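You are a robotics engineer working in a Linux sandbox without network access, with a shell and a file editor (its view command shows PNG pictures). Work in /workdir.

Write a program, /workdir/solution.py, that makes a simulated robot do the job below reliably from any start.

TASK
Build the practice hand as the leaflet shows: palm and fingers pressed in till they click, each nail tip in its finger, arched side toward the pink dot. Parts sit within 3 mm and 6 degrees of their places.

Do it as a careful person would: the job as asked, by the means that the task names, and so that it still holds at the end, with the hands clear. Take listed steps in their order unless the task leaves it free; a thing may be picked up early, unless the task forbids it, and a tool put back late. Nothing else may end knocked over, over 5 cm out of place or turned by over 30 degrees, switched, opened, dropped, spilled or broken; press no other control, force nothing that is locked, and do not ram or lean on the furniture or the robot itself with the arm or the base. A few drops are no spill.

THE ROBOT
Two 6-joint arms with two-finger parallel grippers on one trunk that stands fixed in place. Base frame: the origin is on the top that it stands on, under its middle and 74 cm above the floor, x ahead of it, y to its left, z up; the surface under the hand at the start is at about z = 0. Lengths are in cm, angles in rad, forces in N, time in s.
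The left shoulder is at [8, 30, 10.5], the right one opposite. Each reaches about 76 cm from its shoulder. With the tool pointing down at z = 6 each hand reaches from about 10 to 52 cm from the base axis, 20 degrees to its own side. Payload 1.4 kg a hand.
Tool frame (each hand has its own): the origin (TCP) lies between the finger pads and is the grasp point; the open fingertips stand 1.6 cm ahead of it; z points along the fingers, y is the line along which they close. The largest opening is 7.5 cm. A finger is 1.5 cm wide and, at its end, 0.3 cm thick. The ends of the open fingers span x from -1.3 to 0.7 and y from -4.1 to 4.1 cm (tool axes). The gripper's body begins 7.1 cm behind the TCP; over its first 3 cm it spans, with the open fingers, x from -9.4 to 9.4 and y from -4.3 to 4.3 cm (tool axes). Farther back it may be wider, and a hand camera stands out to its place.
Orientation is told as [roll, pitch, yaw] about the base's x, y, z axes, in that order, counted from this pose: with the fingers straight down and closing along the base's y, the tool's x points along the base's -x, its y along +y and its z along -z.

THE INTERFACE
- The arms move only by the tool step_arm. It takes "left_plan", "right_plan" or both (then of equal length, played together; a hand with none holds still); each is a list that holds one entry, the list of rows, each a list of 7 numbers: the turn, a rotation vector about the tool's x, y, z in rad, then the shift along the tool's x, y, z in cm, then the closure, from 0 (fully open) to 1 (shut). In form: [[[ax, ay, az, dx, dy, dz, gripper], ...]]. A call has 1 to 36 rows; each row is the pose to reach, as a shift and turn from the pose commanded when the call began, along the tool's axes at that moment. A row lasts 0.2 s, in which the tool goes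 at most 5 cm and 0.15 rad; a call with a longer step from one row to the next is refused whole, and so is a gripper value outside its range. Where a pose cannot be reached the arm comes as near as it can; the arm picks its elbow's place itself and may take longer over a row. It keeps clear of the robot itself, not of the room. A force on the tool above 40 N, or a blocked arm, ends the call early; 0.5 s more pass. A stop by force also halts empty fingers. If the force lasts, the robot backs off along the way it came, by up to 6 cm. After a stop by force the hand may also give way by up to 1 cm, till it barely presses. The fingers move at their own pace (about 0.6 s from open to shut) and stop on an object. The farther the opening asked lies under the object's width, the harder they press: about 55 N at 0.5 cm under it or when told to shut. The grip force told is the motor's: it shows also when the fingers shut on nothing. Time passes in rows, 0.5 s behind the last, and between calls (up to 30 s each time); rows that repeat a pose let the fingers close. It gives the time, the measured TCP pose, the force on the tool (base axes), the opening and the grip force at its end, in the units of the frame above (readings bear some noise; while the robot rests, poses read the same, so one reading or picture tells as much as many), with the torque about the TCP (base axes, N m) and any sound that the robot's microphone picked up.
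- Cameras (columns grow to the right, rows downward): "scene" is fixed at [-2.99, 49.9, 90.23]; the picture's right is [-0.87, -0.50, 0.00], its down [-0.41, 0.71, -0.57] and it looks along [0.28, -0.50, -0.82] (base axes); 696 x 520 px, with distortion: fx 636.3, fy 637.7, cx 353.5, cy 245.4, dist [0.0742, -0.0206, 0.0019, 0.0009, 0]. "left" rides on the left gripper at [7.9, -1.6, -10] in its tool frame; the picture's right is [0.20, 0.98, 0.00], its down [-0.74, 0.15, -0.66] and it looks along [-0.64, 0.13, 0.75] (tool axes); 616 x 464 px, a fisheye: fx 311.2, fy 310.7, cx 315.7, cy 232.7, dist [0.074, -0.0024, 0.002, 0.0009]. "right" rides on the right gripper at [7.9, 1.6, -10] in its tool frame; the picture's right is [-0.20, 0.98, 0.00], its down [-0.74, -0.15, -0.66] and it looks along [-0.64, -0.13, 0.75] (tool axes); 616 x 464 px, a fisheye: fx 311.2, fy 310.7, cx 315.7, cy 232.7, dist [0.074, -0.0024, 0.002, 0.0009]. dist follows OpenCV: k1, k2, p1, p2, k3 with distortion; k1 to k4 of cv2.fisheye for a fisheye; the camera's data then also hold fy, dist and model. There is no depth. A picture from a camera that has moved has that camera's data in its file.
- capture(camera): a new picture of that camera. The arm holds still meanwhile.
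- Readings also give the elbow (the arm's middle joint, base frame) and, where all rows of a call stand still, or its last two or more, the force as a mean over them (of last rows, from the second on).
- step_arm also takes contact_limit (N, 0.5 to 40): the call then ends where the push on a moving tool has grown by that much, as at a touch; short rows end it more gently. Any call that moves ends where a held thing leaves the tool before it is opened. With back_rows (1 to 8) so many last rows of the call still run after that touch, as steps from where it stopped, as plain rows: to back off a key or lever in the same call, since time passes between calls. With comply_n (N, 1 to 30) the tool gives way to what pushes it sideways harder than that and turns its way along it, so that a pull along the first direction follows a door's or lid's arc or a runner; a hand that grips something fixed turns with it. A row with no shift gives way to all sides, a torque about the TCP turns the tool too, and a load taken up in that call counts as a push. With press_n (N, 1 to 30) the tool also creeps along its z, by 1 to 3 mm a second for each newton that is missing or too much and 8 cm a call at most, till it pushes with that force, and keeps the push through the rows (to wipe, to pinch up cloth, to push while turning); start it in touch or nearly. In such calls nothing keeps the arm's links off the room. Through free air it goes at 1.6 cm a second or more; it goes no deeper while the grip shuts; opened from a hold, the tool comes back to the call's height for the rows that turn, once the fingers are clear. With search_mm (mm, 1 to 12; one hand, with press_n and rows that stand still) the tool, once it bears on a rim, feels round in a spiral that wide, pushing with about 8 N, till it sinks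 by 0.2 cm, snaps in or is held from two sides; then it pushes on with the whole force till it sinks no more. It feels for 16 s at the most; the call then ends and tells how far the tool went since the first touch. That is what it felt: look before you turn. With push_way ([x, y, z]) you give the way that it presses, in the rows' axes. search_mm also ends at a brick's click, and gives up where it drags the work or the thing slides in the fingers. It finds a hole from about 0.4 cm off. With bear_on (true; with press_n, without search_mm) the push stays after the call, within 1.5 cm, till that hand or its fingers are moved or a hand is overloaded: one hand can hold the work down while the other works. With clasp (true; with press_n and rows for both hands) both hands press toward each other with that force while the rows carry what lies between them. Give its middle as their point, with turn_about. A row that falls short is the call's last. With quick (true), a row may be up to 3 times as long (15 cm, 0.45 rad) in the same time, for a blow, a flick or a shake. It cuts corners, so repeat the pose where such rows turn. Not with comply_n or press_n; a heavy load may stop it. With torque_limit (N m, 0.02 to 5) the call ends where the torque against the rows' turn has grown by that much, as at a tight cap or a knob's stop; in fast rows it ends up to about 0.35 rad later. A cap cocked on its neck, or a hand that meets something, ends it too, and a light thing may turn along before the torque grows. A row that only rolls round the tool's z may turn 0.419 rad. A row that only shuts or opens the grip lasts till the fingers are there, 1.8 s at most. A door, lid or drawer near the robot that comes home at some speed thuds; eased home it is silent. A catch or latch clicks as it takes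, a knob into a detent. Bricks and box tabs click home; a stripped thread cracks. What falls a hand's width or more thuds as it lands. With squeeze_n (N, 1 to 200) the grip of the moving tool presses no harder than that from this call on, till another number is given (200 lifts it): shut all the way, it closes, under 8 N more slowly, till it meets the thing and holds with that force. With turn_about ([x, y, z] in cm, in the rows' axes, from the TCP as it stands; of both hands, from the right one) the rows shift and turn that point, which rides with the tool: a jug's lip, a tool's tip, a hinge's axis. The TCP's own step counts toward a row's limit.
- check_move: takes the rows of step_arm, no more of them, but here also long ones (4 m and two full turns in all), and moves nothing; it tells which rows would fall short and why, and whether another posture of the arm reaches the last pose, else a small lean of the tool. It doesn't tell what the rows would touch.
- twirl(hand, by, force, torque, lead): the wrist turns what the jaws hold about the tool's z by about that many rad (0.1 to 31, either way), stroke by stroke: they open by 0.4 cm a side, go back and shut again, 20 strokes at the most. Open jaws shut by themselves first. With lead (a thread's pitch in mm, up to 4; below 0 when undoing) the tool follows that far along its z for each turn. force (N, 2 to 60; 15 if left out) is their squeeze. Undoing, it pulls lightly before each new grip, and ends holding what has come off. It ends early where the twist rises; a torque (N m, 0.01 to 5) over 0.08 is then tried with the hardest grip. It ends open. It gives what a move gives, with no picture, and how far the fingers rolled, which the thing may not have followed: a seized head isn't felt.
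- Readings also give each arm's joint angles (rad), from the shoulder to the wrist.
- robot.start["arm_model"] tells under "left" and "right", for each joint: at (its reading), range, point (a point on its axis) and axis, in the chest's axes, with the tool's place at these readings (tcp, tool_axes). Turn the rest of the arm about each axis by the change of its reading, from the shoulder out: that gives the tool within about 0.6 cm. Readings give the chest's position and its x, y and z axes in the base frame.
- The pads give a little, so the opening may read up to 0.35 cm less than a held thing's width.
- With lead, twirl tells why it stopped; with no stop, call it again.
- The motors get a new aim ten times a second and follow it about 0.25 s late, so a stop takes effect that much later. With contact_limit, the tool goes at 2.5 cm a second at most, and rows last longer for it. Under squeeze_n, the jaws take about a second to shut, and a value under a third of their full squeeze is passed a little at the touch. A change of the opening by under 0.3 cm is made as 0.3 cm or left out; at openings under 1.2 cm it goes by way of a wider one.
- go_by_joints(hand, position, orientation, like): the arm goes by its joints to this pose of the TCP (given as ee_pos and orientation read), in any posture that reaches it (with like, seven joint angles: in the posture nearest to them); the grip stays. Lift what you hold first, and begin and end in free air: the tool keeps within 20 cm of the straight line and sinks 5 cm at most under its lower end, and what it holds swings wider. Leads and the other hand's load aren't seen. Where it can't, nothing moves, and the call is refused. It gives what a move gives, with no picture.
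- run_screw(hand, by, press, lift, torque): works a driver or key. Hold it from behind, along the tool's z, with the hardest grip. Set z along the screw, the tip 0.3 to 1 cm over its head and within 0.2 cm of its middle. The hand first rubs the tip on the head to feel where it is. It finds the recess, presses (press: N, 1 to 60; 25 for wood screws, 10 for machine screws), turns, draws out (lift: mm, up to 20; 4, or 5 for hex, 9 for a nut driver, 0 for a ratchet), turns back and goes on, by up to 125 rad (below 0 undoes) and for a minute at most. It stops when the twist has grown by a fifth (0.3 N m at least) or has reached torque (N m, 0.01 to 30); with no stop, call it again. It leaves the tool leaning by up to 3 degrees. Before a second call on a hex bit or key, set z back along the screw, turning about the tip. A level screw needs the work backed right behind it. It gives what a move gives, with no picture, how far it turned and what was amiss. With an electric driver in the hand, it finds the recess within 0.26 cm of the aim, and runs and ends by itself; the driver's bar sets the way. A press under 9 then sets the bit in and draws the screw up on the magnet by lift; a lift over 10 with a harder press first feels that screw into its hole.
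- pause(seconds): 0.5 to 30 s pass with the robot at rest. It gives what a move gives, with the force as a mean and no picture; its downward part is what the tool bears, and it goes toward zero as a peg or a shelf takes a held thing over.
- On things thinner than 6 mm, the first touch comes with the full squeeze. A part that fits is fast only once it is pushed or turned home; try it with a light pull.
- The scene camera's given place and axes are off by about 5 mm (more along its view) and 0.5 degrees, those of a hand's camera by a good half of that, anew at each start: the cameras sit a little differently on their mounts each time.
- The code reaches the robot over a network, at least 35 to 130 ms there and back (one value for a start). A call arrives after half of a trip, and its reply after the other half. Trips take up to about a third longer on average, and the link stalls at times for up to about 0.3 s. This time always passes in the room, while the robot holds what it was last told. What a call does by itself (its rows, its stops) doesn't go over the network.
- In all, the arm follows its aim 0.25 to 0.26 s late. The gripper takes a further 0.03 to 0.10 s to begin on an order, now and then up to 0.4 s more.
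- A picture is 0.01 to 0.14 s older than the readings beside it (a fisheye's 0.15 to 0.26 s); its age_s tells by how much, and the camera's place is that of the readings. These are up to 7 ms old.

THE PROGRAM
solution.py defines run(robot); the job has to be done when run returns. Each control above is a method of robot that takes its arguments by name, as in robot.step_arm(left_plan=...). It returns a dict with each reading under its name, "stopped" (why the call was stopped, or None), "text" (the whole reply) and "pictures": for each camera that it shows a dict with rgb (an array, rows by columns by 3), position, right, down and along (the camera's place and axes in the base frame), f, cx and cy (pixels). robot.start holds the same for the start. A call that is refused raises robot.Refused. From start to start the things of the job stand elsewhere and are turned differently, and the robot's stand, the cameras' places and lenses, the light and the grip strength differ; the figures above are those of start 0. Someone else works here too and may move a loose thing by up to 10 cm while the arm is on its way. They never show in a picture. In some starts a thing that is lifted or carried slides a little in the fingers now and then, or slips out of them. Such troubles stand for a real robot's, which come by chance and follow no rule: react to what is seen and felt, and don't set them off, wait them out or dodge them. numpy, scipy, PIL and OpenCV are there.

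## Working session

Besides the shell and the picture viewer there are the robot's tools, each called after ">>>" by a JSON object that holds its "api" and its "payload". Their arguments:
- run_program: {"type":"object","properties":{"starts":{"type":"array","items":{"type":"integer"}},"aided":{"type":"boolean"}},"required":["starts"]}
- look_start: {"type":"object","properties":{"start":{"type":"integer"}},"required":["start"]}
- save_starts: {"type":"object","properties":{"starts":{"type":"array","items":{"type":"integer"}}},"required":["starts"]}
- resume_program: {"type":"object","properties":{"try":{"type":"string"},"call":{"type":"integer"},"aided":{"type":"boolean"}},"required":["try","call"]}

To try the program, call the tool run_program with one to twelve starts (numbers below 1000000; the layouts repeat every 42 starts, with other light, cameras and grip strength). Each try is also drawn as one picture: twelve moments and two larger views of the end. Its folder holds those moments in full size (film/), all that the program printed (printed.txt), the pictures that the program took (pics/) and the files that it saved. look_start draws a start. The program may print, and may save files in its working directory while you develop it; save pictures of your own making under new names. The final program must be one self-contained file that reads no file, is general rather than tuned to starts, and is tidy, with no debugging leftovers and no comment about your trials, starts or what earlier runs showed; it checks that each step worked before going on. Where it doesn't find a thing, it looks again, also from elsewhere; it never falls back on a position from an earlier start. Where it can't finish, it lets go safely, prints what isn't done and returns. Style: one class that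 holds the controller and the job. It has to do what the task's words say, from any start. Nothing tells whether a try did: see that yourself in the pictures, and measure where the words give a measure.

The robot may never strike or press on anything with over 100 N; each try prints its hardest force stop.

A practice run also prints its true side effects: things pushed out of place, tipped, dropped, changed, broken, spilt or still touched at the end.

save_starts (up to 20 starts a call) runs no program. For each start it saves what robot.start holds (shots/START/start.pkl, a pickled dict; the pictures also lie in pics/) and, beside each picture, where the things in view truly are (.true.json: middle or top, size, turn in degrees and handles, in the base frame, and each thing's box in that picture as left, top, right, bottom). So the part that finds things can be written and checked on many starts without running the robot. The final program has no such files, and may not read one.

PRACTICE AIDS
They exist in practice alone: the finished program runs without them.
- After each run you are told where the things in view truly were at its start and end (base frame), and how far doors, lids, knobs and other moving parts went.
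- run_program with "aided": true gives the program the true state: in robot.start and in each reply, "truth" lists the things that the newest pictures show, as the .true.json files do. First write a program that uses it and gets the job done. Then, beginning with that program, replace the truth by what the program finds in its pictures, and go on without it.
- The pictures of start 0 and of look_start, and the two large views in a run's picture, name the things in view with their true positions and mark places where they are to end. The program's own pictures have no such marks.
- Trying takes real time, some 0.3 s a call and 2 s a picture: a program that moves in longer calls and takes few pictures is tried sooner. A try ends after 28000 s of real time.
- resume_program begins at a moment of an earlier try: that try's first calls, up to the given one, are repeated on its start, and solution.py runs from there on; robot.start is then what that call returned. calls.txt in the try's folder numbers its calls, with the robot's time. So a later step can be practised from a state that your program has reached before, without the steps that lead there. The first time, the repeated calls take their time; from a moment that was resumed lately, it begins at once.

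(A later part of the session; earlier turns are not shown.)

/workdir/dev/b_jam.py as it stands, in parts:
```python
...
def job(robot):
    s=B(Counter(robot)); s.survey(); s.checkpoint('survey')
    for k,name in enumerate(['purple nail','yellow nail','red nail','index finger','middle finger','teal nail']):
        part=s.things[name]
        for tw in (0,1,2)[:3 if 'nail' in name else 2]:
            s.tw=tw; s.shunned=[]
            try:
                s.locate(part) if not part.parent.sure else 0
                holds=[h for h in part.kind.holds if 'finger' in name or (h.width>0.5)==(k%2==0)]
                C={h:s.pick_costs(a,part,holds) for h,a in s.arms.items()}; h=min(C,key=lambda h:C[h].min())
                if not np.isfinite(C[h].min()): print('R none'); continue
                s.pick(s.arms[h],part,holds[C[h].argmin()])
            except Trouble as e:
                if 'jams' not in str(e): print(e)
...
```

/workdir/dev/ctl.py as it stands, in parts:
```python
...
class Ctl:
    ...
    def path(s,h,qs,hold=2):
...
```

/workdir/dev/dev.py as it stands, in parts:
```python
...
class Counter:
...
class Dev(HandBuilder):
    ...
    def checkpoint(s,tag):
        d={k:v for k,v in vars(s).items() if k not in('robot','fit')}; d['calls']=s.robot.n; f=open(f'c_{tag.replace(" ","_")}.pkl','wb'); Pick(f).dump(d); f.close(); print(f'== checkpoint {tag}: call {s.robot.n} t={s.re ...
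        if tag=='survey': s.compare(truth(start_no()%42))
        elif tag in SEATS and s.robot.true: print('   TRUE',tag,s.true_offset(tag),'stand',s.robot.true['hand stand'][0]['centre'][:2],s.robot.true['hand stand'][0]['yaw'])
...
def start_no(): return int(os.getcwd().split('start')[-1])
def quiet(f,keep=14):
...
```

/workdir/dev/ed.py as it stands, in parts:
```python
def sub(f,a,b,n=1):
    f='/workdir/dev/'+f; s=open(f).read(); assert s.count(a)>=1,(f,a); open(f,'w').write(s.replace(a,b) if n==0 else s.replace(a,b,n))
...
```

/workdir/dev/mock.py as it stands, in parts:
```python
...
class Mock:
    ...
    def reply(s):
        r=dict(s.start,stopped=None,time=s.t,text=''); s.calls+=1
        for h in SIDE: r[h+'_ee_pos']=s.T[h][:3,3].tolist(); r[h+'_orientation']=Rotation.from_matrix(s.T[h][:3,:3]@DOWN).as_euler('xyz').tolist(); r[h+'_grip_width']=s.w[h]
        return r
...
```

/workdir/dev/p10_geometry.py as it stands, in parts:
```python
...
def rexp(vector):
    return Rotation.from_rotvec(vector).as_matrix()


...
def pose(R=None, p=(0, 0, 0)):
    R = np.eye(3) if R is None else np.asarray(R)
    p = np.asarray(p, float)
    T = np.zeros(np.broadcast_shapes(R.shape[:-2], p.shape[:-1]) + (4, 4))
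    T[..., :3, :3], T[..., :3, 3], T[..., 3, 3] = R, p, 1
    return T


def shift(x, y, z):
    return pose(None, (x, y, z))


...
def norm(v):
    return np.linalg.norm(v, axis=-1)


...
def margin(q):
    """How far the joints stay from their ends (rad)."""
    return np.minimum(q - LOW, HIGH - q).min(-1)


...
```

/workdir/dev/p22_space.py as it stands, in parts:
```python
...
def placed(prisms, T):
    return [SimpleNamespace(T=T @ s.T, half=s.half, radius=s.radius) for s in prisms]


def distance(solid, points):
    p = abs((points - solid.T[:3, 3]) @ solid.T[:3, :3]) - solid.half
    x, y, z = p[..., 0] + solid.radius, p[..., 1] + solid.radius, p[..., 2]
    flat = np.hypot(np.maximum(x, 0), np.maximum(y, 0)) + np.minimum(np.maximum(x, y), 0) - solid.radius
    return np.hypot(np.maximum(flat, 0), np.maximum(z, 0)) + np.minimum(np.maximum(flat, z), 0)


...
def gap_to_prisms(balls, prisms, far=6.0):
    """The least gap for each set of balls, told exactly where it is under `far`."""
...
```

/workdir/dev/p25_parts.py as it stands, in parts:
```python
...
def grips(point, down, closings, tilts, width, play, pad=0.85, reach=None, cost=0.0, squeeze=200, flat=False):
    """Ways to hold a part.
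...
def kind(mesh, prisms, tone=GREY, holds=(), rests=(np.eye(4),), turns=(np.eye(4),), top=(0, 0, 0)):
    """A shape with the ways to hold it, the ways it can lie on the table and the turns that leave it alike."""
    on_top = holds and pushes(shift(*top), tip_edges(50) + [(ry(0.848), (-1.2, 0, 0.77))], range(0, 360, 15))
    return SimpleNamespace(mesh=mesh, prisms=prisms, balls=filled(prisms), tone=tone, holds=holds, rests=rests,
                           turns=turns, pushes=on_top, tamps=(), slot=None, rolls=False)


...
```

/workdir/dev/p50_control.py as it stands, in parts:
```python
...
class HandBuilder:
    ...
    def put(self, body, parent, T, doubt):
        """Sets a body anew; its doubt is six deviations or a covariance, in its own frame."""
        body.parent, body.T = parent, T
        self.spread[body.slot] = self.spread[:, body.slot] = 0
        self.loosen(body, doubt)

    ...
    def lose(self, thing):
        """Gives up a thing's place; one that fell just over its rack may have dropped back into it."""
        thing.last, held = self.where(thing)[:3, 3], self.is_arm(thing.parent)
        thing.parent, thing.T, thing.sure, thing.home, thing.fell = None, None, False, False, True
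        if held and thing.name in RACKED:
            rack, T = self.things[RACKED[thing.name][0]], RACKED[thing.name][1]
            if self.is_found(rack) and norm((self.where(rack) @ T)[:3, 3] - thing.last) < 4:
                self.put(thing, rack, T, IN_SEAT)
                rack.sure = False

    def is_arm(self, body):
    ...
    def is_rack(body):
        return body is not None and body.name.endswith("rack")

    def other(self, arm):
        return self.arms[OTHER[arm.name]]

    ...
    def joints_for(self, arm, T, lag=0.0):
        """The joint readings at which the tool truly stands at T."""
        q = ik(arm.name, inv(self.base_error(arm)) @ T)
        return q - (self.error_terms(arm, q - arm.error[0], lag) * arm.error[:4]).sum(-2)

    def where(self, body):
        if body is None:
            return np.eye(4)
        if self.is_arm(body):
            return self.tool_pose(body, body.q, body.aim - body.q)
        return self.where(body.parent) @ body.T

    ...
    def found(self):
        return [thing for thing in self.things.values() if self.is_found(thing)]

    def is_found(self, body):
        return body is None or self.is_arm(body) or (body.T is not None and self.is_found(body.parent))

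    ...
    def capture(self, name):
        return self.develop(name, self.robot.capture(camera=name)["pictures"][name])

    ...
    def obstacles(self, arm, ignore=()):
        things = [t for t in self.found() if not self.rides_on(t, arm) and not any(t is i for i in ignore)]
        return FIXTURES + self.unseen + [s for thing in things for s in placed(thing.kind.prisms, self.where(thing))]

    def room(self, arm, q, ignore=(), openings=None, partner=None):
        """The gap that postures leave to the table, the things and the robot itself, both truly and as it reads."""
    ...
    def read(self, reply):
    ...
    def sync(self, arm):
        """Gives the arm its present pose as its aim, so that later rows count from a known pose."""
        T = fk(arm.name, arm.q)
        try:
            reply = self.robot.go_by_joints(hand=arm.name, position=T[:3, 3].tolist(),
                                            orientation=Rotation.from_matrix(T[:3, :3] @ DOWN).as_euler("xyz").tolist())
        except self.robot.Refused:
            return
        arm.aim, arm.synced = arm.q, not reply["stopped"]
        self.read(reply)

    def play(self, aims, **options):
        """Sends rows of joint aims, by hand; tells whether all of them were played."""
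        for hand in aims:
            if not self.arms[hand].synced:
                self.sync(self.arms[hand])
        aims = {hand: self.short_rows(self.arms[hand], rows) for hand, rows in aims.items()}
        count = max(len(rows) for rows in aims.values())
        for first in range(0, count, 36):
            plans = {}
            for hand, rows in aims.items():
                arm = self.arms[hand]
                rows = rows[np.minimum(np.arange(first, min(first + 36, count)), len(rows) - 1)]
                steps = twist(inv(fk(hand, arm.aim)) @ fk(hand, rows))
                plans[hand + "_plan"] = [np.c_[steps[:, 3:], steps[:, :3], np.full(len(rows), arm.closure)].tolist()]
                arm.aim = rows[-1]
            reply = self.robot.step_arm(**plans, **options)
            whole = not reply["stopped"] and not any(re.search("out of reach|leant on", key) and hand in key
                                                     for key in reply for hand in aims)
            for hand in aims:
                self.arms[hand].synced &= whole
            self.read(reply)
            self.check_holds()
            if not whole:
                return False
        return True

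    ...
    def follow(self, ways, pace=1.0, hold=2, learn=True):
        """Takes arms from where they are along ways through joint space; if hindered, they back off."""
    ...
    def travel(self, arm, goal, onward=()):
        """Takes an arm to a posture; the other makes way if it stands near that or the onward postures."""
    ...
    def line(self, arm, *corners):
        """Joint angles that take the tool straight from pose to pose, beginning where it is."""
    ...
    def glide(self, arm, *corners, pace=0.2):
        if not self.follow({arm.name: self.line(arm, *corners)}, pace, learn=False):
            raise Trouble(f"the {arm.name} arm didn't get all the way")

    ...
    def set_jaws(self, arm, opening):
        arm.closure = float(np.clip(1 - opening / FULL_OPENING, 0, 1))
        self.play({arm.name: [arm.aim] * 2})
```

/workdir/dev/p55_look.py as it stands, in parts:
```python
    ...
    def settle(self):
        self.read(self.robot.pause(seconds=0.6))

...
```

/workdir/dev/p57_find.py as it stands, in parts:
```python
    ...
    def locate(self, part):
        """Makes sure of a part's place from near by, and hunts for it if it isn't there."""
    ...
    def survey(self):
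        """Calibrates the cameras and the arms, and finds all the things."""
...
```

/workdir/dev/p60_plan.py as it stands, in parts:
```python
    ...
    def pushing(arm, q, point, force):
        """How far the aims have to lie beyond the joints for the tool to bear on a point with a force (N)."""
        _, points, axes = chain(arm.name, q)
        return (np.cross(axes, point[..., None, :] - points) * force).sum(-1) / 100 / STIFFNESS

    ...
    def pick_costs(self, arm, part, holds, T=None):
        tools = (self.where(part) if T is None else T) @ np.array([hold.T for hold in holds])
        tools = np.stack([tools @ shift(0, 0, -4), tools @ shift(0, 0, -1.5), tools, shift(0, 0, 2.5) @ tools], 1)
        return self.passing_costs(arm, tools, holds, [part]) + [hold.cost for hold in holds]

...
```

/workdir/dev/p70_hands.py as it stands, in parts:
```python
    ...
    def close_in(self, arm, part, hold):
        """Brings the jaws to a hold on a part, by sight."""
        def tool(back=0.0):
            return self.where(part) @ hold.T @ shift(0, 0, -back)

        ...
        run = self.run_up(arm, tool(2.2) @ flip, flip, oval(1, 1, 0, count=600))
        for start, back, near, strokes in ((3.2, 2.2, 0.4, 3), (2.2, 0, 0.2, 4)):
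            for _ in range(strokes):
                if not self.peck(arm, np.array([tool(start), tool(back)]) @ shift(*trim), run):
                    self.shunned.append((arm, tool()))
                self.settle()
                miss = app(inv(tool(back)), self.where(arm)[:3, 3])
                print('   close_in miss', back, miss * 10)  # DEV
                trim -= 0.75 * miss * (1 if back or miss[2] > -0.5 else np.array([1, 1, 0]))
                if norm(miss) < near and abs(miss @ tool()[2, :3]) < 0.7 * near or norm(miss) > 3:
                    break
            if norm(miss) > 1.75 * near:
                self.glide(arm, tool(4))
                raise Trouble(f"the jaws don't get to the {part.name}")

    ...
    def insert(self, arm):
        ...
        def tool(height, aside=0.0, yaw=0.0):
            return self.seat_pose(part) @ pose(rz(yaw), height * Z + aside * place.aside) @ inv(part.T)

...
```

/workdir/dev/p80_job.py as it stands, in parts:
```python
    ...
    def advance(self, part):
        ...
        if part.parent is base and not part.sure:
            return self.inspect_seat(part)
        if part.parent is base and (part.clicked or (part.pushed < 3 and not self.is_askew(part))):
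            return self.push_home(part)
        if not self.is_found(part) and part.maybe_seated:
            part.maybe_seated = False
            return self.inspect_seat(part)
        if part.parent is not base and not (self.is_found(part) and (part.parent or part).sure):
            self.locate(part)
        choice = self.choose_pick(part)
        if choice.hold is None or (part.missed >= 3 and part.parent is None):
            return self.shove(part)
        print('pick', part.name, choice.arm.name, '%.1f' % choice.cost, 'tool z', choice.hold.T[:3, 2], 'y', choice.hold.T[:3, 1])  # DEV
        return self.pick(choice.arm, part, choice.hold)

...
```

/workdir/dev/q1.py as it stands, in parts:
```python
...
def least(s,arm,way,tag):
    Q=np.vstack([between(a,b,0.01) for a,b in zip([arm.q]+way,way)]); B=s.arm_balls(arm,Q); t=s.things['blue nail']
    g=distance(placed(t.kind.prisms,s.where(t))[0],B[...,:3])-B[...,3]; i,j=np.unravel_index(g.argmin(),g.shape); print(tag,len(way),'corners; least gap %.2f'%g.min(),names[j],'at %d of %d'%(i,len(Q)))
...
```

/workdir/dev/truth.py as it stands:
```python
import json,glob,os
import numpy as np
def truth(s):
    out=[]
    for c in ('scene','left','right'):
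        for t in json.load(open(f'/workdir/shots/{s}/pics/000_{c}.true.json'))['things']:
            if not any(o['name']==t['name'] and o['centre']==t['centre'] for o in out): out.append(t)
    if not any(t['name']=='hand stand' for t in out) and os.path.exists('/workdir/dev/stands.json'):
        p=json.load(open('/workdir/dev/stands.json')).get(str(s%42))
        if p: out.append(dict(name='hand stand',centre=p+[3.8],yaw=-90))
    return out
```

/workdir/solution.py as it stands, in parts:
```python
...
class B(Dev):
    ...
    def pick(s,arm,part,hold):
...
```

View /workdir/out/a.png

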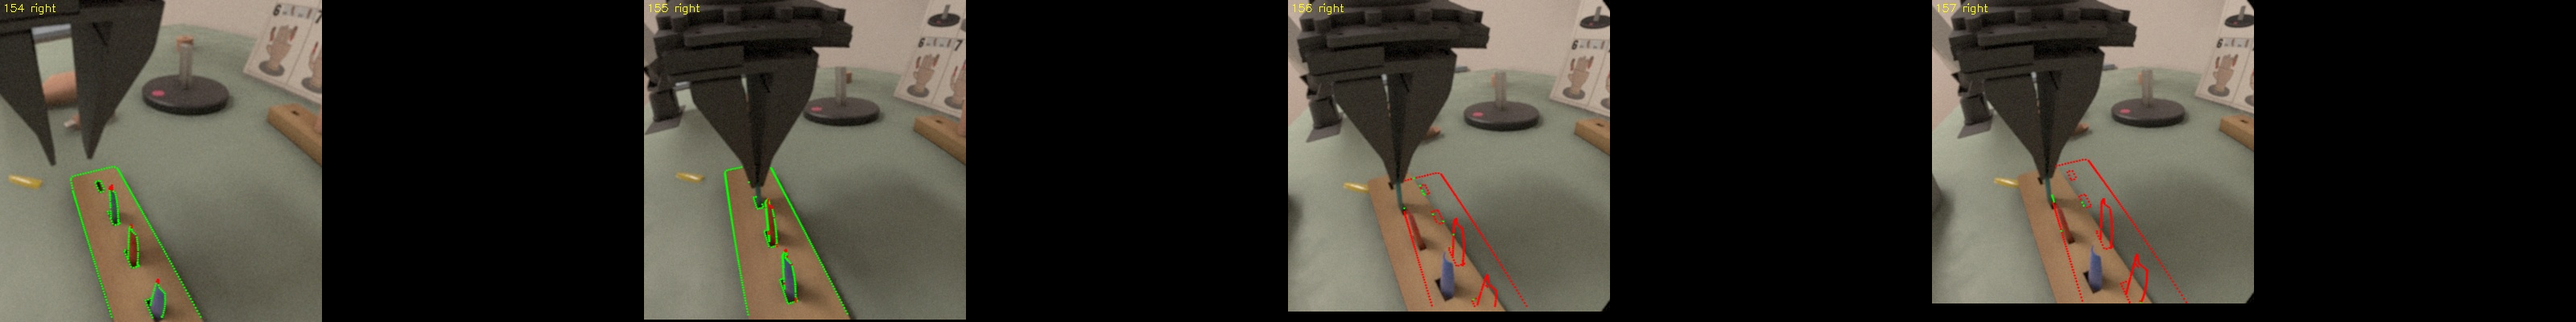

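```bash
cd /workdir/dev; grep -n "^pick\|^shove\|      ! \|close_in miss 2.2\|^held\|checkpoint" ../runs/042_start168/log.txt | awk 'BEGIN{p=0} /close_in/{if(p==0)print; p=1; next} {p=0; print}' | cut -c1-230 | head -120
```

```text
25:== checkpoint survey: call 76 t=149
29:pick purple nail right 1.0 tool z [-0.342  0.    -0.94 ] y [ 0. -1.  0.]
31:   close_in miss 2.2 [ 0.971 -1.08   0.492]
43:pick purple nail right 5.9 tool z [0. 1. 0.] y [1. 0. 0.]
46:   close_in miss 2.2 [-0.601  0.056 -0.092]
57:pick purple nail right 7.4 tool z [0. 1. 0.] y [1. 0. 0.]
60:   close_in miss 2.2 [ 0.361 -0.488 -0.106]
71:pick purple nail right 8.8 tool z [0. 1. 0.] y [1. 0. 0.]
74:   close_in miss 2.2 [-0.064  0.004  0.034]
87:shove right 13.1 [ 9.614 -3.447  0.   ] ( 13.0   0.1 -71.7|-0.0 -54.1 -0.0)
90:   close_in miss 2.2 [0.113 0.162 0.695]
98:pick purple nail right 6.0 tool z [ 0. -1.  0.] y [-1.  0.  0.]
101:   close_in miss 2.2 [ 0.191  0.057 -0.785]
112:shove right 9.8 [7.275 7.705 0.   ] ( -3.1  -0.3  88.7|-0.7 -59.1 -0.2)
115:   close_in miss 2.2 [ 0.221 -0.394 -0.464]
125:pick purple nail right 6.8 tool z [0. 1. 0.] y [1. 0. 0.]
128:   close_in miss 2.2 [ 0.285  0.513 -1.364]
139:pick purple nail right 8.3 tool z [0. 1. 0.] y [1. 0. 0.]
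142:   close_in miss 2.2 [-0.515 -0.396 -0.916]
153:pick purple nail right 11.3 tool z [ 0. -1.  0.] y [1. 0. 0.]
156:   close_in miss 2.2 [-0.243  0.375 -0.605]
167:shove right 11.0 [2.652 5.095 0.   ] ( 15.4  -0.1  39.2|-0.5 -70.3 -0.0)
170:   close_in miss 2.2 [ 0.383 -0.334  0.676]
178:pick purple nail right 6.9 tool z [0. 1. 0.] y [1. 0. 0.]
181:   close_in miss 2.2 [-0.167 -0.003  0.116]
193:pick purple nail right 9.9 tool z [ 0. -1.  0.] y [1. 0. 0.]
196:   close_in miss 2.2 [-0.501  0.214 -0.243]
208:pick purple nail right 11.6 tool z [ 0. -1.  0.] y [1. 0. 0.]
211:   close_in miss 2.2 [-0.22   0.246 -0.545]
217:pick purple nail right 13.1 tool z [ 0. -1.  0.] y [1. 0. 0.]
220:   close_in miss 2.2 [ 0.543 -1.191  1.328]
227:held inf 4.8
230:   close_in miss 2.2 [ 0.686 -0.569  0.502]
235:held 1.4 False
256:   close_in miss 2.2 [-0.922 -0.91  -0.553]
262:== checkpoint purple nail
264:pick yellow nail right 0.9 tool z [-0.342  0.    -0.94 ] y [ 0. -1.  0.]
266:   close_in miss 2.2 [-0.094 -1.038  0.31 ]
273:      ! 522 step_arm None {'heard': 'thud'}
279:shove left 19.0 [4.743 0.588 0.   ] ( 28.7   0.0  -5.3| 0.0 -71.8 -0.0)
282:   close_in miss 2.2 [0.64  0.668 0.183]
290:shove left 11.2 [7.611 7.346 0.   ] ( 91.4  -0.0  -0.1|-0.0 -12.8 -0.0)
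293:   close_in miss 2.2 [-0.699  0.22  -0.226]
301:pick yellow nail right 101.8 tool z [0. 1. 0.] y [1. 0. 0.]
304:   close_in miss 2.2 [-0.253  0.437 -0.879]
315:pick yellow nail left 5.7 tool z [0. 1. 0.] y [1. 0. 0.]
318:   close_in miss 2.2 [-0.093 -0.179 -0.205]
325:      ! 616 step_arm stopped in row 5 (left hand): the held thing left the tool; the commanded pose is now the measured one {'stopped in row 5 (left hand)': 'the held thing left the tool; the commanded pose is now the measured
331:pick yellow nail right 103.3 tool z [0. 1. 0.] y [1. 0. 0.]
334:   close_in miss 2.2 [-2.423 -4.29   1.856]
341:      ! 642 step_arm stopped in row 6 (right hand): the held thing left the tool; the commanded pose is now the measured one {'stopped in row 6 (right hand)': 'the held thing left the tool; the commanded pose is now the measur
347:pick yellow nail right 104.8 tool z [0. 1. 0.] y [1. 0. 0.]
350:   close_in miss 2.2 [ 0.03  -0.886 -0.831]
356:      ! 666 step_arm stopped in row 6 (right hand): the held thing left the tool; the commanded pose is now the measured one {'stopped in row 6 (right hand)': 'the held thing left the tool; the commanded pose is now the measur
362:pick yellow nail right 106.2 tool z [0. 1. 0.] y [1. 0. 0.]
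365:   close_in miss 2.2 [ 0.1   -0.697 -0.457]
371:      ! 690 step_arm stopped in row 6 (right hand): the held thing left the tool; the commanded pose is now the measured one {'stopped in row 6 (right hand)': 'the held thing left the tool; the commanded pose is now the measur
377:shove left 10.8 [4.154 6.507 0.   ] ( 57.6  -0.1  -1.1| 0.0  5.4  0.0)
380:   close_in miss 2.2 [-3.778 -3.483 -2.767]
389:pick yellow nail left 6.1 tool z [0. 1. 0.] y [1. 0. 0.]
392:   close_in miss 2.2 [ 0.999 -3.883 -0.461]
398:      ! 736 step_arm stopped in row 4 (left hand): the held thing left the tool; the commanded pose is now the measured one {'stopped in row 4 (left hand)': 'the held thing left the tool; the commanded pose is now the measured
404:pick yellow nail left 7.6 tool z [0. 1. 0.] y [1. 0. 0.]
407:   close_in miss 2.2 [ 0.689  1.237 -0.64 ]
411:      ! 756 step_arm stopped in row 4 (left hand): the held thing left the tool; the commanded pose is now the measured one {'stopped in row 4 (left hand)': 'the held thing left the tool; the commanded pose is now the measured
417:pick yellow nail left 9.1 tool z [0. 1. 0.] y [1. 0. 0.]
420:   close_in miss 2.2 [-0.512 -0.215 -0.438]
426:      ! 780 step_arm stopped in row 4 (left hand): the held thing left the tool; the commanded pose is now the measured one {'stopped in row 4 (left hand)': 'the held thing left the tool; the commanded pose is now the measured
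432:pick yellow nail left 10.6 tool z [0. 1. 0.] y [1. 0. 0.]
435:   close_in miss 2.2 [ 0.758 -0.417  0.237]
441:      ! 804 step_arm stopped in row 4 (left hand): the held thing left the tool; the commanded pose is now the measured one {'stopped in row 4 (left hand)': 'the held thing left the tool; the commanded pose is now the measured
447:pick yellow nail left 12.1 tool z [0. 1. 0.] y [1. 0. 0.]
450:   close_in miss 2.2 [-0.206  0.325  0.157]
457:      ! 830 step_arm stopped in row 1 (left hand): the held thing left the tool; the commanded pose is now the measured one {'stopped in row 1 (left hand)': 'the held thing left the tool; the commanded pose is now the measured
463:pick yellow nail left 13.6 tool z [0. 1. 0.] y [1. 0. 0.]
466:   close_in miss 2.2 [-0.033  0.665 -0.6  ]
473:      ! 857 step_arm stopped in row 2 (left hand): the held thing left the tool; the commanded pose is now the measured one {'stopped in row 2 (left hand)': 'the held thing left the tool; the commanded pose is now the measured
479:pick yellow nail left 15.0 tool z [0. 1. 0.] y [1. 0. 0.]
482:   close_in miss 2.2 [-0.323 -0.041 -0.391]
489:      ! 885 step_arm stopped in row 3 (left hand): the held thing left the tool; the commanded pose is now the measured one {'stopped in row 3 (left hand)': 'the held thing left the tool; the commanded pose is now the measured
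495:pick yellow nail left 16.4 tool z [0. 1. 0.] y [1. 0. 0.]
498:   close_in miss 2.2 [-0.347  0.401  0.142]
510:pick yellow nail left 17.9 tool z [0. 1. 0.] y [1. 0. 0.]
513:   close_in miss 2.2 [ 0.111 -0.283 -0.143]
520:      ! 940 step_arm stopped in row 5 (left hand): the held thing left the tool; the commanded pose is now the measured one {'stopped in row 5 (left hand)': 'the held thing left the tool; the commanded pose is now the measured
523:== checkpoint yellow nail
525:pick teal nail right 0.9 tool z [-0.342  0.    -0.94 ] y [ 0. -1.  0.]
527:   close_in miss 2.2 [-16.121  22.692   3.194]
543:pick teal nail left 5.9 tool z [0. 1. 0.] y [1. 0. 0.]
546:   close_in miss 2.2 [ 0.373  0.158 -0.854]
552:pick teal nail right 6.1 tool z [0. 1. 0.] y [1. 0. 0.]
555:   close_in miss 2.2 [28.466 -0.623 -6.226]
563:pick teal nail left 7.2 tool z [0. 1. 0.] y [1. 0. 0.]
566:   close_in miss 2.2 [-0.227  0.298 -0.237]
572:shove right 11.1 [-0.472  4.351  0.   ] ( 24.0  -0.0  25.7| 0.5 -62.4 -0.5)
574:   close_in miss 2.2 [23.449 15.625 -2.741]
582:pick teal nail right 7.6 tool z [0. 1. 0.] y [1. 0. 0.]
584:   close_in miss 2.2 [27.995 -1.006 -5.76 ]
592:pick teal nail right 8.7 tool z [0. 1. 0.] y [1. 0. 0.]
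594:   close_in miss 2.2 [27.631 -1.594 -6.608]
602:shove left 23.1 [-1.372  4.42   0.   ] ( 15.8  -0.0  26.7| 0.5 -49.0 -0.4)
604:   close_in miss 2.2 [-0.761  0.988  0.1  ]
608:      ! 1101 step_arm stopped in row 4 (left hand): the force on the tool passed its limit at 209 N (the readings are from after the stop); the commanded pose is now the measured one {'stopped in row 4 (left hand)': 'the force
611:shove left 23.4 [-3.522  3.816  0.   ] (  8.0  -0.5  32.1| 0.2 10.5  0.1)
619:shove left 24.5 [3.036 4.034 0.   ] (  3.5   0.0  32.4|-0.0 -4.0  0.0)
622:   close_in miss 2.2 [-1.231 -0.232  0.319]
629:shove left 11.1 [4.602 7.331 0.   ] (  5.8  -0.0  67.0|-0.0 62.9  0.0)
632:   close_in miss 2.2 [ 0.051  0.595 -0.551]
638:shove left 10.9 [5.673 5.26  0.   ] ( 19.4   0.0  59.4| 0.0 -36.5 -0.0)
641:   close_in miss 2.2 [-1.245  0.204 -1.111]
651:pick teal nail right 7.7 tool z [0. 1. 0.] y [-1.  0.  0.]
654:   close_in miss 2.2 [ -4.755  24.521 -12.036]
662:pick teal nail right 8.8 tool z [0. 1. 0.] y [-1.  0.  0.]
665:   close_in miss 2.2 [ -3.271  23.706 -10.133]
673:pick teal nail right 10.0 tool z [0. 1. 0.] y [-1.  0.  0.]
676:   close_in miss 2.2 [ -4.116  24.741 -10.772]
684:shove left 10.8 [4.721 5.355 0.   ] (  7.5   0.2  49.3| 0.0 56.5 -0.2)
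687:   close_in miss 2.2 [-1.854 -0.347 -1.377]
718:== checkpoint teal nail
```

```bash
cd /workdir/dev; for r in 168 171 180 182; do echo == $r; grep "^pick\|flat\|grasp width\|nail: \|^held\|RES" ../runs/042_start$r/log.txt | sed 's/tool z.*//; s/.* nail: the .* nail /  T:/' | tr '\n' ' ' | sed 's/pick /\n/g; s/  */ /g' | cut -c1-210; done
```

```text
== 168

purple nail right 1.0 grasp width 0.23 0.32 purple nail: DROPPED 
purple nail right 5.9 flat [2.58 2.546] grasp width 1.94 1.2 purple nail: the jaws didn't close on the purple nail 
purple nail right 7.4 flat [3.042 2.913] grasp width 2.03 1.2 purple nail: the jaws didn't close on the purple nail 
purple nail right 8.8 flat [3.151 3.052] grasp width 1.86 1.2 purple nail: the jaws didn't close on the purple nail 
purple nail right 6.0 flat [2.756 2.749] grasp width 0.49 1.2 purple nail: the jaws didn't close on the purple nail 
purple nail right 6.8 flat [2.909 2.798] grasp width 1.89 1.2 purple nail: the jaws didn't close on the purple nail 
purple nail right 8.3 flat [3.016 2.859] grasp width 2.08 1.2 purple nail: the jaws didn't close on the purple nail 
purple nail right 11.3 flat [3.15 3.036] grasp width 1.78 1.2 purple nail: the jaws didn't close on the purple nail 
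purple nail right 6.9 flat [3.776 3.791] grasp width 1.58 1.2 T:slipped out of the right hand 
purple nail right 9.9 flat [3.635 3.582] grasp width 1.52 1.2 T:slipped out of the right hand 
purple nail right 11.6 purple nail: the jaws don't get to the purple nail 
purple nail right 13.1 flat [3.87 3.821] grasp width 0.27 1.2 held inf 4.8 grasp width 0.21 0.32 held 1.4 False RES purple nail True [41.5, -7.5, 8.4] 1.0 0 t 1145.1 
yellow nail right 0.9 grasp width 0.23 0.32 yellow nail: DROPPED 
yellow nail right 101.8 flat [3.463 3.323] grasp width 1.91 1.2 yellow nail: the jaws didn't close on the yellow nail 
yellow nail left 5.7 flat [2.641 2.467] grasp width 1.01 1.2 T:slipped out of the left hand 
yellow nail right 103.3 flat [3.512 3.413] grasp width 0.0 1.2 yellow nail: the jaws didn't close on the yellow nail 
yellow nail right 104.8 flat [3.883 3.77 ] grasp width 0.0 1.2 yellow nail: the jaws didn't close on the yellow nail 
yellow nail right 106.2 flat [3.736 3.602] grasp width 0.0 1.2 yellow nail: the jaws didn't close on the yellow nail 
yellow nail left 6.1 flat [2.158 2.051] grasp width 0.75 1.2 T:slipped out of the left hand 
yellow nail left 7.6 flat [2.144 2.04 ] grasp width 0.76 1.2 T:slipped out of the left hand 
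yellow nail left 9.1 flat [2.747 2.623] grasp width 0.0 1.2 yellow nail: the jaws didn't close on the yellow nail 
yellow nail left 10.6 flat [2.861 2.775] grasp width 0.07 1.2 yellow nail: the jaws didn't close on the yellow nail 
yellow nail left 12.1 flat [3.029 2.918] grasp width 0.86 1.2 T:slipped out of the left hand 
yellow nail left 13.6 flat [3.149 3.043] grasp width 0.88 1.2 T:slipped out of the left hand 
yellow nail left 15.0 flat [3.121 2.998] grasp width 0.91 1.2 T:slipped out of the left hand 
yellow nail left 16.4 flat [3.119 3.012] grasp width 1.43 1.2 T:slipped out of the left hand 
yellow nail left 17.9 flat [3.323 3.177] grasp width 1.11 1.2 T:slipped out of the left hand RES yellow nail False [12.6, 0.6, 0.2] 155.0 90 t 2192.7 
teal nail right 0.9 grasp width 0.23 0.32 teal nail: DROPPED 
teal nail left 5.9 teal nail: the jaws don't get to the teal nail 
teal nail right 6.1 teal nail: the jaws don't get to the teal nail 
teal nail left 7.2 teal nail: the jaws don't get to the teal nail teal nail: the jaws don't get to the teal nail 
teal nail right 7.6 teal nail: the jaws don't get to the teal nail 
teal nail right 8.7 teal nail: the jaws don't get to the teal nail teal nail: the jaws don't get to the teal nail T:isn't where it was teal nail: the jaws don't get to the teal nail 
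teal nail right 7.7 teal nail: the jaws don't get to the teal nail 
teal nail right 8.8 teal nail: the jaws don't get to the teal nail 
teal nail right 10.0 teal nail: the jaws don't get to the teal nail T:wasn't found RES teal nail False [9.5, 4.7, 0.2] 124.0 90 t 3203.6 
== 171

purple nail right 1.0 grasp width 0.21 0.32 purple nail: DROPPED purple nail: no way to take the purple nail purple nail: no way to take the purple nail purple nail: no way to take the purple nail purple nail: 
yellow nail right 1.1 grasp width 0.24 0.32 yellow nail: DROPPED 
yellow nail right 102.0 flat [2.055 1.995] grasp width 1.05 1.2 T:doesn't show in the jaws held inf None 
yellow nail left 5.8 flat [2.342 2.265] grasp width 0.99 1.2 T:slipped out of the left hand 
yellow nail left 5.9 flat [3.582 3.651] grasp width 1.05 1.2 held inf 3.9 T:slipped out of the left hand 
yellow nail right 101.8 flat [2.481 2.476] grasp width 1.02 1.2 held inf None 
yellow nail left 8.0 flat [3.047 2.975] grasp width 0.27 1.2 held inf None 
yellow nail left 5.8 flat [2.808 2.823] grasp width 0.27 1.2 held inf 4.0 T:is arched the other way held inf 4.0 grasp width 0.24 0.32 held 1.2 False 
yellow nail right 1.3 grasp width 0.18 0.32 RES yellow nail False [22.0, -3.7, 0.2] -66.0 90 t 1130.7 
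teal nail right 1.0 grasp width 0.21 0.32 teal nail: DROPPED 
teal nail right 7.9 flat [2.637 2.516] grasp width 0.27 1.2 held inf None T:wasn't found 
teal nail right 6.2 flat [3.367 3.222] grasp width 1.38 1.2 T:slipped out of the right hand 
teal nail right 7.6 teal nail: the jaws don't get to the teal nail 
teal nail right 7.9 flat [2.818 2.675] grasp width 1.08 1.2 T:slipped out of the right hand 
teal nail left 8.6 flat [3.388 3.139] grasp width 0.24 1.2 held inf 5.4 grasp width 0.24 0.32 held inf 7.6 grasp width 0.21 0.32 held inf 3.7 grasp width 0.21 0.32 RES teal nail False [34.4, 32.9, 0.2] 70.0 90 
== 180

purple nail right 1.0 grasp width 0.23 0.32 purple nail: DROPPED T:is arched the other way purple nail: the jaws don't get to the purple nail 
purple nail right 6.2 flat [2.815 2.731] grasp width 1.64 1.2 purple nail: the jaws didn't close on the purple nail 
purple nail right 5.9 flat [2.352 2.331] grasp width 1.81 1.2 purple nail: the jaws didn't close on the purple nail T:is arched the other way 
purple nail right 7.5 T:is arched the other way purple nail: the jaws don't get to the purple nail 
purple nail right 9.0 purple nail: the jaws don't get to the purple nail 
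purple nail right 9.3 flat [3.328 3.226] grasp width 1.08 1.2 T:is arched the other way held inf 4.1 grasp width 0.22 0.32 held 1.1 False RES purple nail True [43.3, -11.5, 8.4] 0.0 0 t 818.4 
yellow nail right 1.1 grasp width 0.23 0.32 yellow nail: DROPPED 
yellow nail right 102.3 flat [4.003 3.582] grasp width 0.0 1.2 yellow nail: the jaws didn't close on the yellow nail 
yellow nail right 102.2 flat [3.889 3.753] grasp width 1.03 1.2 T:slipped out of the right hand 
yellow nail right 103.8 flat [3.563 3.456] grasp width 1.09 1.2 T:slipped out of the right hand 
yellow nail right 105.2 flat [3.69 3.62] grasp width 0.82 1.2 T:slipped out of the right hand 
yellow nail right 106.8 flat [3.771 3.697] grasp width 0.22 1.2 held inf None 
yellow nail right 102.3 flat [3.991 3.831] grasp width 0.1 1.2 held inf None 
yellow nail left 5.9 flat [3.184 3.062] grasp width 1.82 1.2 yellow nail: the jaws didn't close on the yellow nail 
yellow nail left 7.4 flat [2.815 2.708] grasp width 2.04 1.2 yellow nail: the jaws didn't close on the yellow nail 
yellow nail left 8.9 flat [3.052 2.936] grasp width 2.08 1.2 yellow nail: the jaws didn't close on the yellow nail 
yellow nail left 9.7 flat [2.743 2.581] grasp width 1.79 1.2 yellow nail: the jaws didn't close on the yellow nail 
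yellow nail left 11.2 flat [2.709 2.615] grasp width 1.66 1.2 yellow nail: the jaws didn't close on the yellow nail 
yellow nail left 12.6 flat [2.729 2.624] grasp width 1.1 1.2 held inf 4.1 grasp width 0.23 0.32 RES yellow nail False [35.0, -25.3, 0.2] 68.0 90 t 1833.1 
teal nail right 1.0 grasp width 0.23 0.32 teal nail: DROPPED T:wasn't found T:wasn't found T:wasn't found T:wasn't found RES teal nail False [20.3, -12.1, 1.5] -78.0 90 t 2585.5 
== 182

purple nail right 1.0 grasp width 0.23 0.32 purple nail: DROPPED purple nail: no way to take the purple nail purple nail: no way to take the purple nail purple nail: no way to take the purple nail purple nail: 
yellow nail right 0.9 grasp width 0.23 0.32 yellow nail: DROPPED yellow nail: no way to take the yellow nail yellow nail: no way to take the yellow nail yellow nail: no way to take the yellow nail yellow nail: 
teal nail right 0.9 grasp width 0.23 0.32 teal nail: DROPPED T:is arched the other way T:is arched the other way teal nail: no way to take the teal nail teal nail: no way to take the teal nail teal nail: no way
```

```bash
cd /workdir/dev; cat ed.py; cat > e.py <<'EOF'
from ed import *
sub('p50_control.py','''            for hand in aims:
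                self.arms[hand].synced &= whole
''','''            for arm in self.arms.values():  # a stop resets the aims of both hands
                arm.synced &= whole
''')
sub('p50_control.py','''        arm.aim, arm.synced = arm.q, not reply["stopped"]
        self.read(reply)
''','''        arm.aim, arm.synced = arm.q, not reply["stopped"]
        self.other(arm).synced &= arm.synced
        self.read(reply)
''')
sub('p70_hands.py','''                trim -= 0.75 * miss * (1 if back or miss[2] > -0.5 else np.array([1, 1, 0]))
                if norm(miss) < near and abs(miss @ tool()[2, :3]) < 0.7 * near or norm(miss) > 3:
                    break
            if norm(miss) > 1.75 * near:
                self.glide(arm, tool(4))
''','''                blocked = not back and miss[2] < -0.5
                trim -= 0.75 * miss * [1, 1, not blocked]
                if norm(miss) < near and abs(miss @ tool()[2, :3]) < 0.7 * near or norm(miss) > 3 or blocked and norm(miss[:2]) < 0.3:
                    break
            if norm(miss) > 1.75 * near:
                for thing in [subject] + self.racks_near(self.where(part)):
                    thing.sure = False
                self.glide(arm, tool(4))
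''')
sub('p50_control.py','''        if held and thing.name in RACKED:
            rack, T = self.things[RACKED[thing.name][0]], RACKED[thing.name][1]
            if self.is_found(rack) and norm((self.where(rack) @ T)[:3, 3] - thing.last) < 4:
                self.put(thing, rack, T, IN_SEAT)
                rack.sure = False
''','''        for rack in self.racks_near(shift(*thing.last)):
            name, T = RACKED.get(thing.name, (None, np.eye(4)))
            rack.sure = False
            if held and rack.name == name and norm((self.where(rack) @ T)[:3, 3] - thing.last) < 4:
                self.put(thing, rack, T, IN_SEAT)

    def racks_near(self, T):
        return [rack for rack in self.found()
                if self.is_rack(rack) and distance(placed(rack.kind.prisms, self.where(rack))[0], T[:3, 3] * [1, 1, 0]) < 7]
''')
sub('p80_job.py','''            self.locate(part)
        choice =''','''            self.locate(part)
        for rack in self.racks_near(self.where(part)) if part.fell else ():
            if not rack.sure:
                self.locate(rack)
        choice =''')
EOF
python e.py; cat lib.py | head -20; cat p35_search.py
```

```text
def sub(f,a,b,n=1):
    f='/workdir/dev/'+f; s=open(f).read(); assert s.count(a)>=1,(f,a); open(f,'w').write(s.replace(a,b) if n==0 else s.replace(a,b,n))
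def cut(f,a,b,new):
    "replace from the start of a up to the start of b (None: the end)"
    f='/workdir/dev/'+f; s=open(f).read(); i=s.index(a); j=len(s) if b is None else s.index(b,i); open(f,'w').write(s[:i]+new+s[j:])
import os; os.environ["OMP_NUM_THREADS"]=os.environ["OPENBLAS_NUM_THREADS"]="1"
# dev: everything of the final program plus helpers
import glob,pickle,time,sys,os
import linecache
_src=''.join(open(f).read() for f in sorted(glob.glob('/workdir/dev/p[0-9][0-9]_*.py')))
linecache.cache['all']=(len(_src),None,_src.splitlines(True),'all'); exec(compile(_src,'all','exec'))
np.set_printoptions(precision=3,suppress=True,linewidth=200)
NS=SimpleNamespace; d2r=np.pi/180
def rundir(run): return sorted(glob.glob(f"/workdir/runs/{run}*"),key=len)[0]
def load(run,i): return pickle.load(open(rundir(run)+f'/p{i:03d}.pkl','rb'))
def sheet(ims,cols):
    h=max(i.shape[0] for i in ims); w=max(i.shape[1] for i in ims); rows=-(-len(ims)//cols); S=np.zeros((rows*h,cols*w,3),np.uint8)
    for k,i in enumerate(ims): S[k//cols*h:k//cols*h+i.shape[0],k%cols*w:k%cols*w+i.shape[1]]=i
    return S
def show(ims,cols,name='a'): cv2.imwrite(f'/workdir/out/{name}.png',sheet(ims,cols))
def draw(pic,items=(),size=400,box=None,text='',pad=12,dots=True,rad=12):
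    im=(255*(pic['rgb'][:,:,::-1]/255.)**0.75).astype(np.uint8); P=[]
    for it in items:
        if it.pic is not pic and it.pic['rgb'] is not pic['rgb']: continue
        if hasattr(it,'points') and len(it.points.point): P.append((project(pic,app(it.T,it.points.local)),misfit(it,0.8)[1]))


# ---------------------------------------------------------------- searching pictures
# A picture is laid flat on the table, and the shadow that a shape would cast from the camera is slid over it.

CELL = 1 / 3
TABLE_X, TABLE_Y = np.arange(-2, 76, CELL), np.arange(-51, 58, CELL)


def greenness(rgb):
    red, yellow = np.moveaxis(chroma(rgb), -1, 0)
    return np.clip((-red - 0.035) / 0.05, 0, 1) * (abs(yellow) < 0.25)


def evidence(rgb, tone):
    """Up to 1 where colours speak for a thing of a tone, and -1 where they show the bare table."""
    green = greenness(rgb)
    if tone == GREY:
        return np.clip((90 - rgb.mean(-1)) / 20, 0, 1) * (norm(chroma(rgb)) < 0.25) * (1 - green) - green
    nearest = norm(chroma(rgb)[..., None, :] - TONES).argmin(-1) == tone
    like = likeness(rgb, tone) * (0.6 + 0.4 * nearest)
    return like - green * (1 - like)


def cloud(mesh, tone):
    """Points all over the faces of a mesh that have a tone."""
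    rng, faces = np.random.default_rng(0), mesh.corners[mesh.faces[np.unique(mesh.sides[mesh.tones == tone])]]
    areas = norm(np.cross(faces[:, 1] - faces[:, 0], faces[:, 2] - faces[:, 0])) / 2
    k = rng.choice(len(faces), int(22 * areas.sum()), p=areas / areas.sum())
    return np.einsum("ni,nij->nj", rng.dirichlet([1, 1, 1], len(k)), faces[k])


def shadow_score(signs, points, eye, seed, reach):
    """Slides the shadow of points, set about a cell, over a map of evidence: the best score and cell."""
    points = points + [TABLE_X[seed[0]], TABLE_Y[seed[1]], 0]
    flat = eye[:2] + (points[:, :2] - eye[:2]) * eye[2] / np.maximum(eye[2] - points[:, 2:], 3)
    cells = np.rint((flat - [TABLE_X[0], TABLE_Y[0]]) / CELL).astype(int)
    low, size = cells.min(0) - 4, np.ptp(cells, axis=0) + 9
    shadow = np.zeros(size, np.float32)
    shadow[tuple((cells - low).T)] = 1
    shadow = cv2.morphologyEx(shadow, cv2.MORPH_CLOSE, np.ones((3, 3)))
    band = cv2.dilate(shadow, np.ones((7, 7))) - cv2.dilate(shadow, np.ones((3, 3)))
    shadow = cv2.blur(shadow, (3, 3)) * shadow
    window = cv2.warpAffine(signs, np.c_[np.eye(2), reach - low[::-1]], (size[::-1] + 2 * reach).tolist())
    scores = (cv2.matchTemplate(window, shadow, cv2.TM_CCORR) / shadow.sum()
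              - 0.7 * cv2.matchTemplate(np.maximum(window, 0), band, cv2.TM_CCORR) / band.sum())
    return scores.max(), seed + np.unravel_index(scores.argmax(), scores.shape) - reach


def candidates(signs, kind, eye):
    """Scores and poses at which a thing may lie, by a map of evidence."""
    points = cloud(kind.mesh, kind.tone)
    middle, size = points.mean(0), np.ptp(points, axis=0).max()
    mass = cv2.GaussianBlur(np.maximum(signs, 0), (0, 0), size / 5 / CELL)
    least, yaws, found = 0.15 * len(points) / 22 / size ** 2, np.radians(range(0, 360, 10)), []
    for _ in range(7):
        seed = np.array(np.unravel_index(mass.argmax(), mass.shape))
        if mass.max() < least:
            break
        cv2.circle(mass, seed[::-1].tolist(), int(0.6 * size / CELL), 0, -1)
        for rest in kind.rests:
            poses = pose(rz(yaws)) @ shift(*-app(rest, middle)[:2], 0) @ rest
            tried = [shadow_score(signs, app(T, points), eye, seed, int((2 + 0.3 * size) / CELL)) for T in poses]
            scores = np.array([score for score, _ in tried])
            peaks = np.flatnonzero(scores >= np.max([np.roll(scores, k) for k in range(-4, 5)], 0))
            found += [(scores[k], shift(*(tried[k][1] * CELL + [TABLE_X[0], TABLE_Y[0]]), 0) @ poses[k]) for k in peaks]
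            if scores.max() < 0.2:
                break
    best = max([score for score, _ in found], default=0)
    return sorted([find for find in found if find[0] > max(0.35, best - 0.2)], key=lambda find: -find[0])[:32]
```

```bash
cd /workdir/dev; cat > e.py <<'EOF'
from ed import *
sub('p50_control.py','''            for arm in self.arms.values():  # a stop resets the aims of both hands
                arm.synced &= whole
''','''            for hand, arm in self.arms.items():  # a stop resets the aims of both hands
                arm.synced &= whole if hand in aims else not reply["stopped"]
''')
EOF
python e.py
cat > b_flat.py <<'EOF'
import sys; sys.path.insert(0,'/workdir/dev')
from dev import *
def edge(z,tilt=0): return [h for side in (Y,-Y) for h in grips((0,0,z),side,(X,-X),(tilt,),1.2,1.0,reach=0.08)]
def ends(tilt=0): return [h for side in (Y,-Y) for h in grips((0,0,1.76),side,(Z,-Z),(tilt,),3.52,1.0,reach=0.08)]
V=[('edge15',edge(0.7),15,0),('ends15',ends(),15,0),('edge30',edge(0.7),30,0),('ends30',ends(),30,0),('edge30p',edge(0.7),30,2.5),('edgeT20',edge(0.7,20),20,0)]
class B(Dev):
    def check_arch(s,part):
        try: Dev.check_arch(s,part)
        except Trouble: pass
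    def toss(s,arm,part,r):
        for _ in range(3000):
            T=pose(rexp(r.normal(0,0.7,3)*[1,1,2])@DOWN,r.uniform([22,-25,4],[42,25,7])); q=s.joints_for(arm,T)
            if margin(q)>0.2 and s.room(arm,q)>1.5 and gap_to_prisms(np.array([[T[0,3],T[1,3],0.5,0.1]]),s.obstacles(arm,[part]),12)>8: break
        s.travel(arm,q); s.lose(part); arm.held=arm.hold=None; s.set_jaws(arm,min(arm.opening+1.5,7.5)); s.settle()
def job(robot):
    s=B(Counter(robot)); s.survey(); s.checkpoint('survey'); r=np.random.default_rng(start_no()); names=['purple nail','yellow nail','teal nail','red nail','blue nail']; part=None; fails=0
    for k in range(24):
        try:
            if part is None or fails>=3:
                if not names: break
                part=s.things[names.pop(0)]; fails=0; s.locate(part)
                c={h:s.pick_costs(a,part,part.kind.holds) for h,a in s.arms.items()}; h=min(c,key=lambda h:c[h].min()); s.pick(s.arms[h],part,part.kind.holds[c[h].argmin()]); s.toss(s.arms[h],part,r)
            name,holds,sq,press=V[(k+start_no())%len(V)]
            s.locate(part); c={h:s.pick_costs(a,part,holds) for h,a in s.arms.items()}; h=min(c,key=lambda h:c[h].min()); arm=s.arms[h]
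            if not np.isfinite(c[h].min()): fails=3; print('no way'); continue
            hold=holds[c[h].argmin()]; s.close_in(arm,part,hold); up=-s.where(part)[2,1]; ar=part.arched
            if press: s.play({h:[arm.aim+s.pushing(arm,arm.q,s.where(arm)[:3,3],-f*Z) for f in (1,press,press)]})
            tip=app(s.where(arm),JAW_CORNERS[:2])[:,2].min()*10; T=inv(s.where(arm))@s.where(part); arm.closure=1.0; w=[]
            for q,rows in ((5,7),(sq,5)): s.play({h:[arm.aim]*rows},squeeze_n=q); w.append(arm.opening)
            s.snapping=False; cv2.imwrite(f'g{k:02d}a.jpg',s.capture(h)['rgb'][:,:,::-1]); s.snapping=True
            s.follow({h:s.line(arm,shift(0,0,5)@s.where(arm))},0.1,learn=False); w.append(arm.opening); cv2.imwrite(f'g{k:02d}b.jpg',s.capture(h)['rgb'][:,:,::-1])
            ok=arm.opening>0.1
            if ok:
                s.put(part,arm,T,IN_SEAT); arm.held,arm.hold=part,hold
                try: s.toss(arm,part,r)
                except Trouble as e: print(e); ok='late'
                fails=0
            else: s.lose(part); fails+=1
            print('RES',k,name,'up%.0f/%.2f'%(up,ar),'tip %.1f'%tip,w,ok)
        except Trouble as e: print('T',k,e); fails+=1; part.sure=False
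def run(robot): quiet(lambda: job(robot),1)
EOF
cp b_flat.py ../solution.py; python - <<'EOF'
import sys; sys.path.insert(0,'/workdir/dev')
from truth import truth
print([t for t in truth(0) if 'nail' in t['name']][0])
EOF
```

```text
{'name': 'yellow nail tip', 'centre': [18.4, -3.9, 2.2], 'size': [1.2, 0.3, 3.5], 'yaw': -92.0, 'tilt': 0, 'foot_top_z': [0.4, 3.9], 'box': [403, 258, 407, 272]}
```

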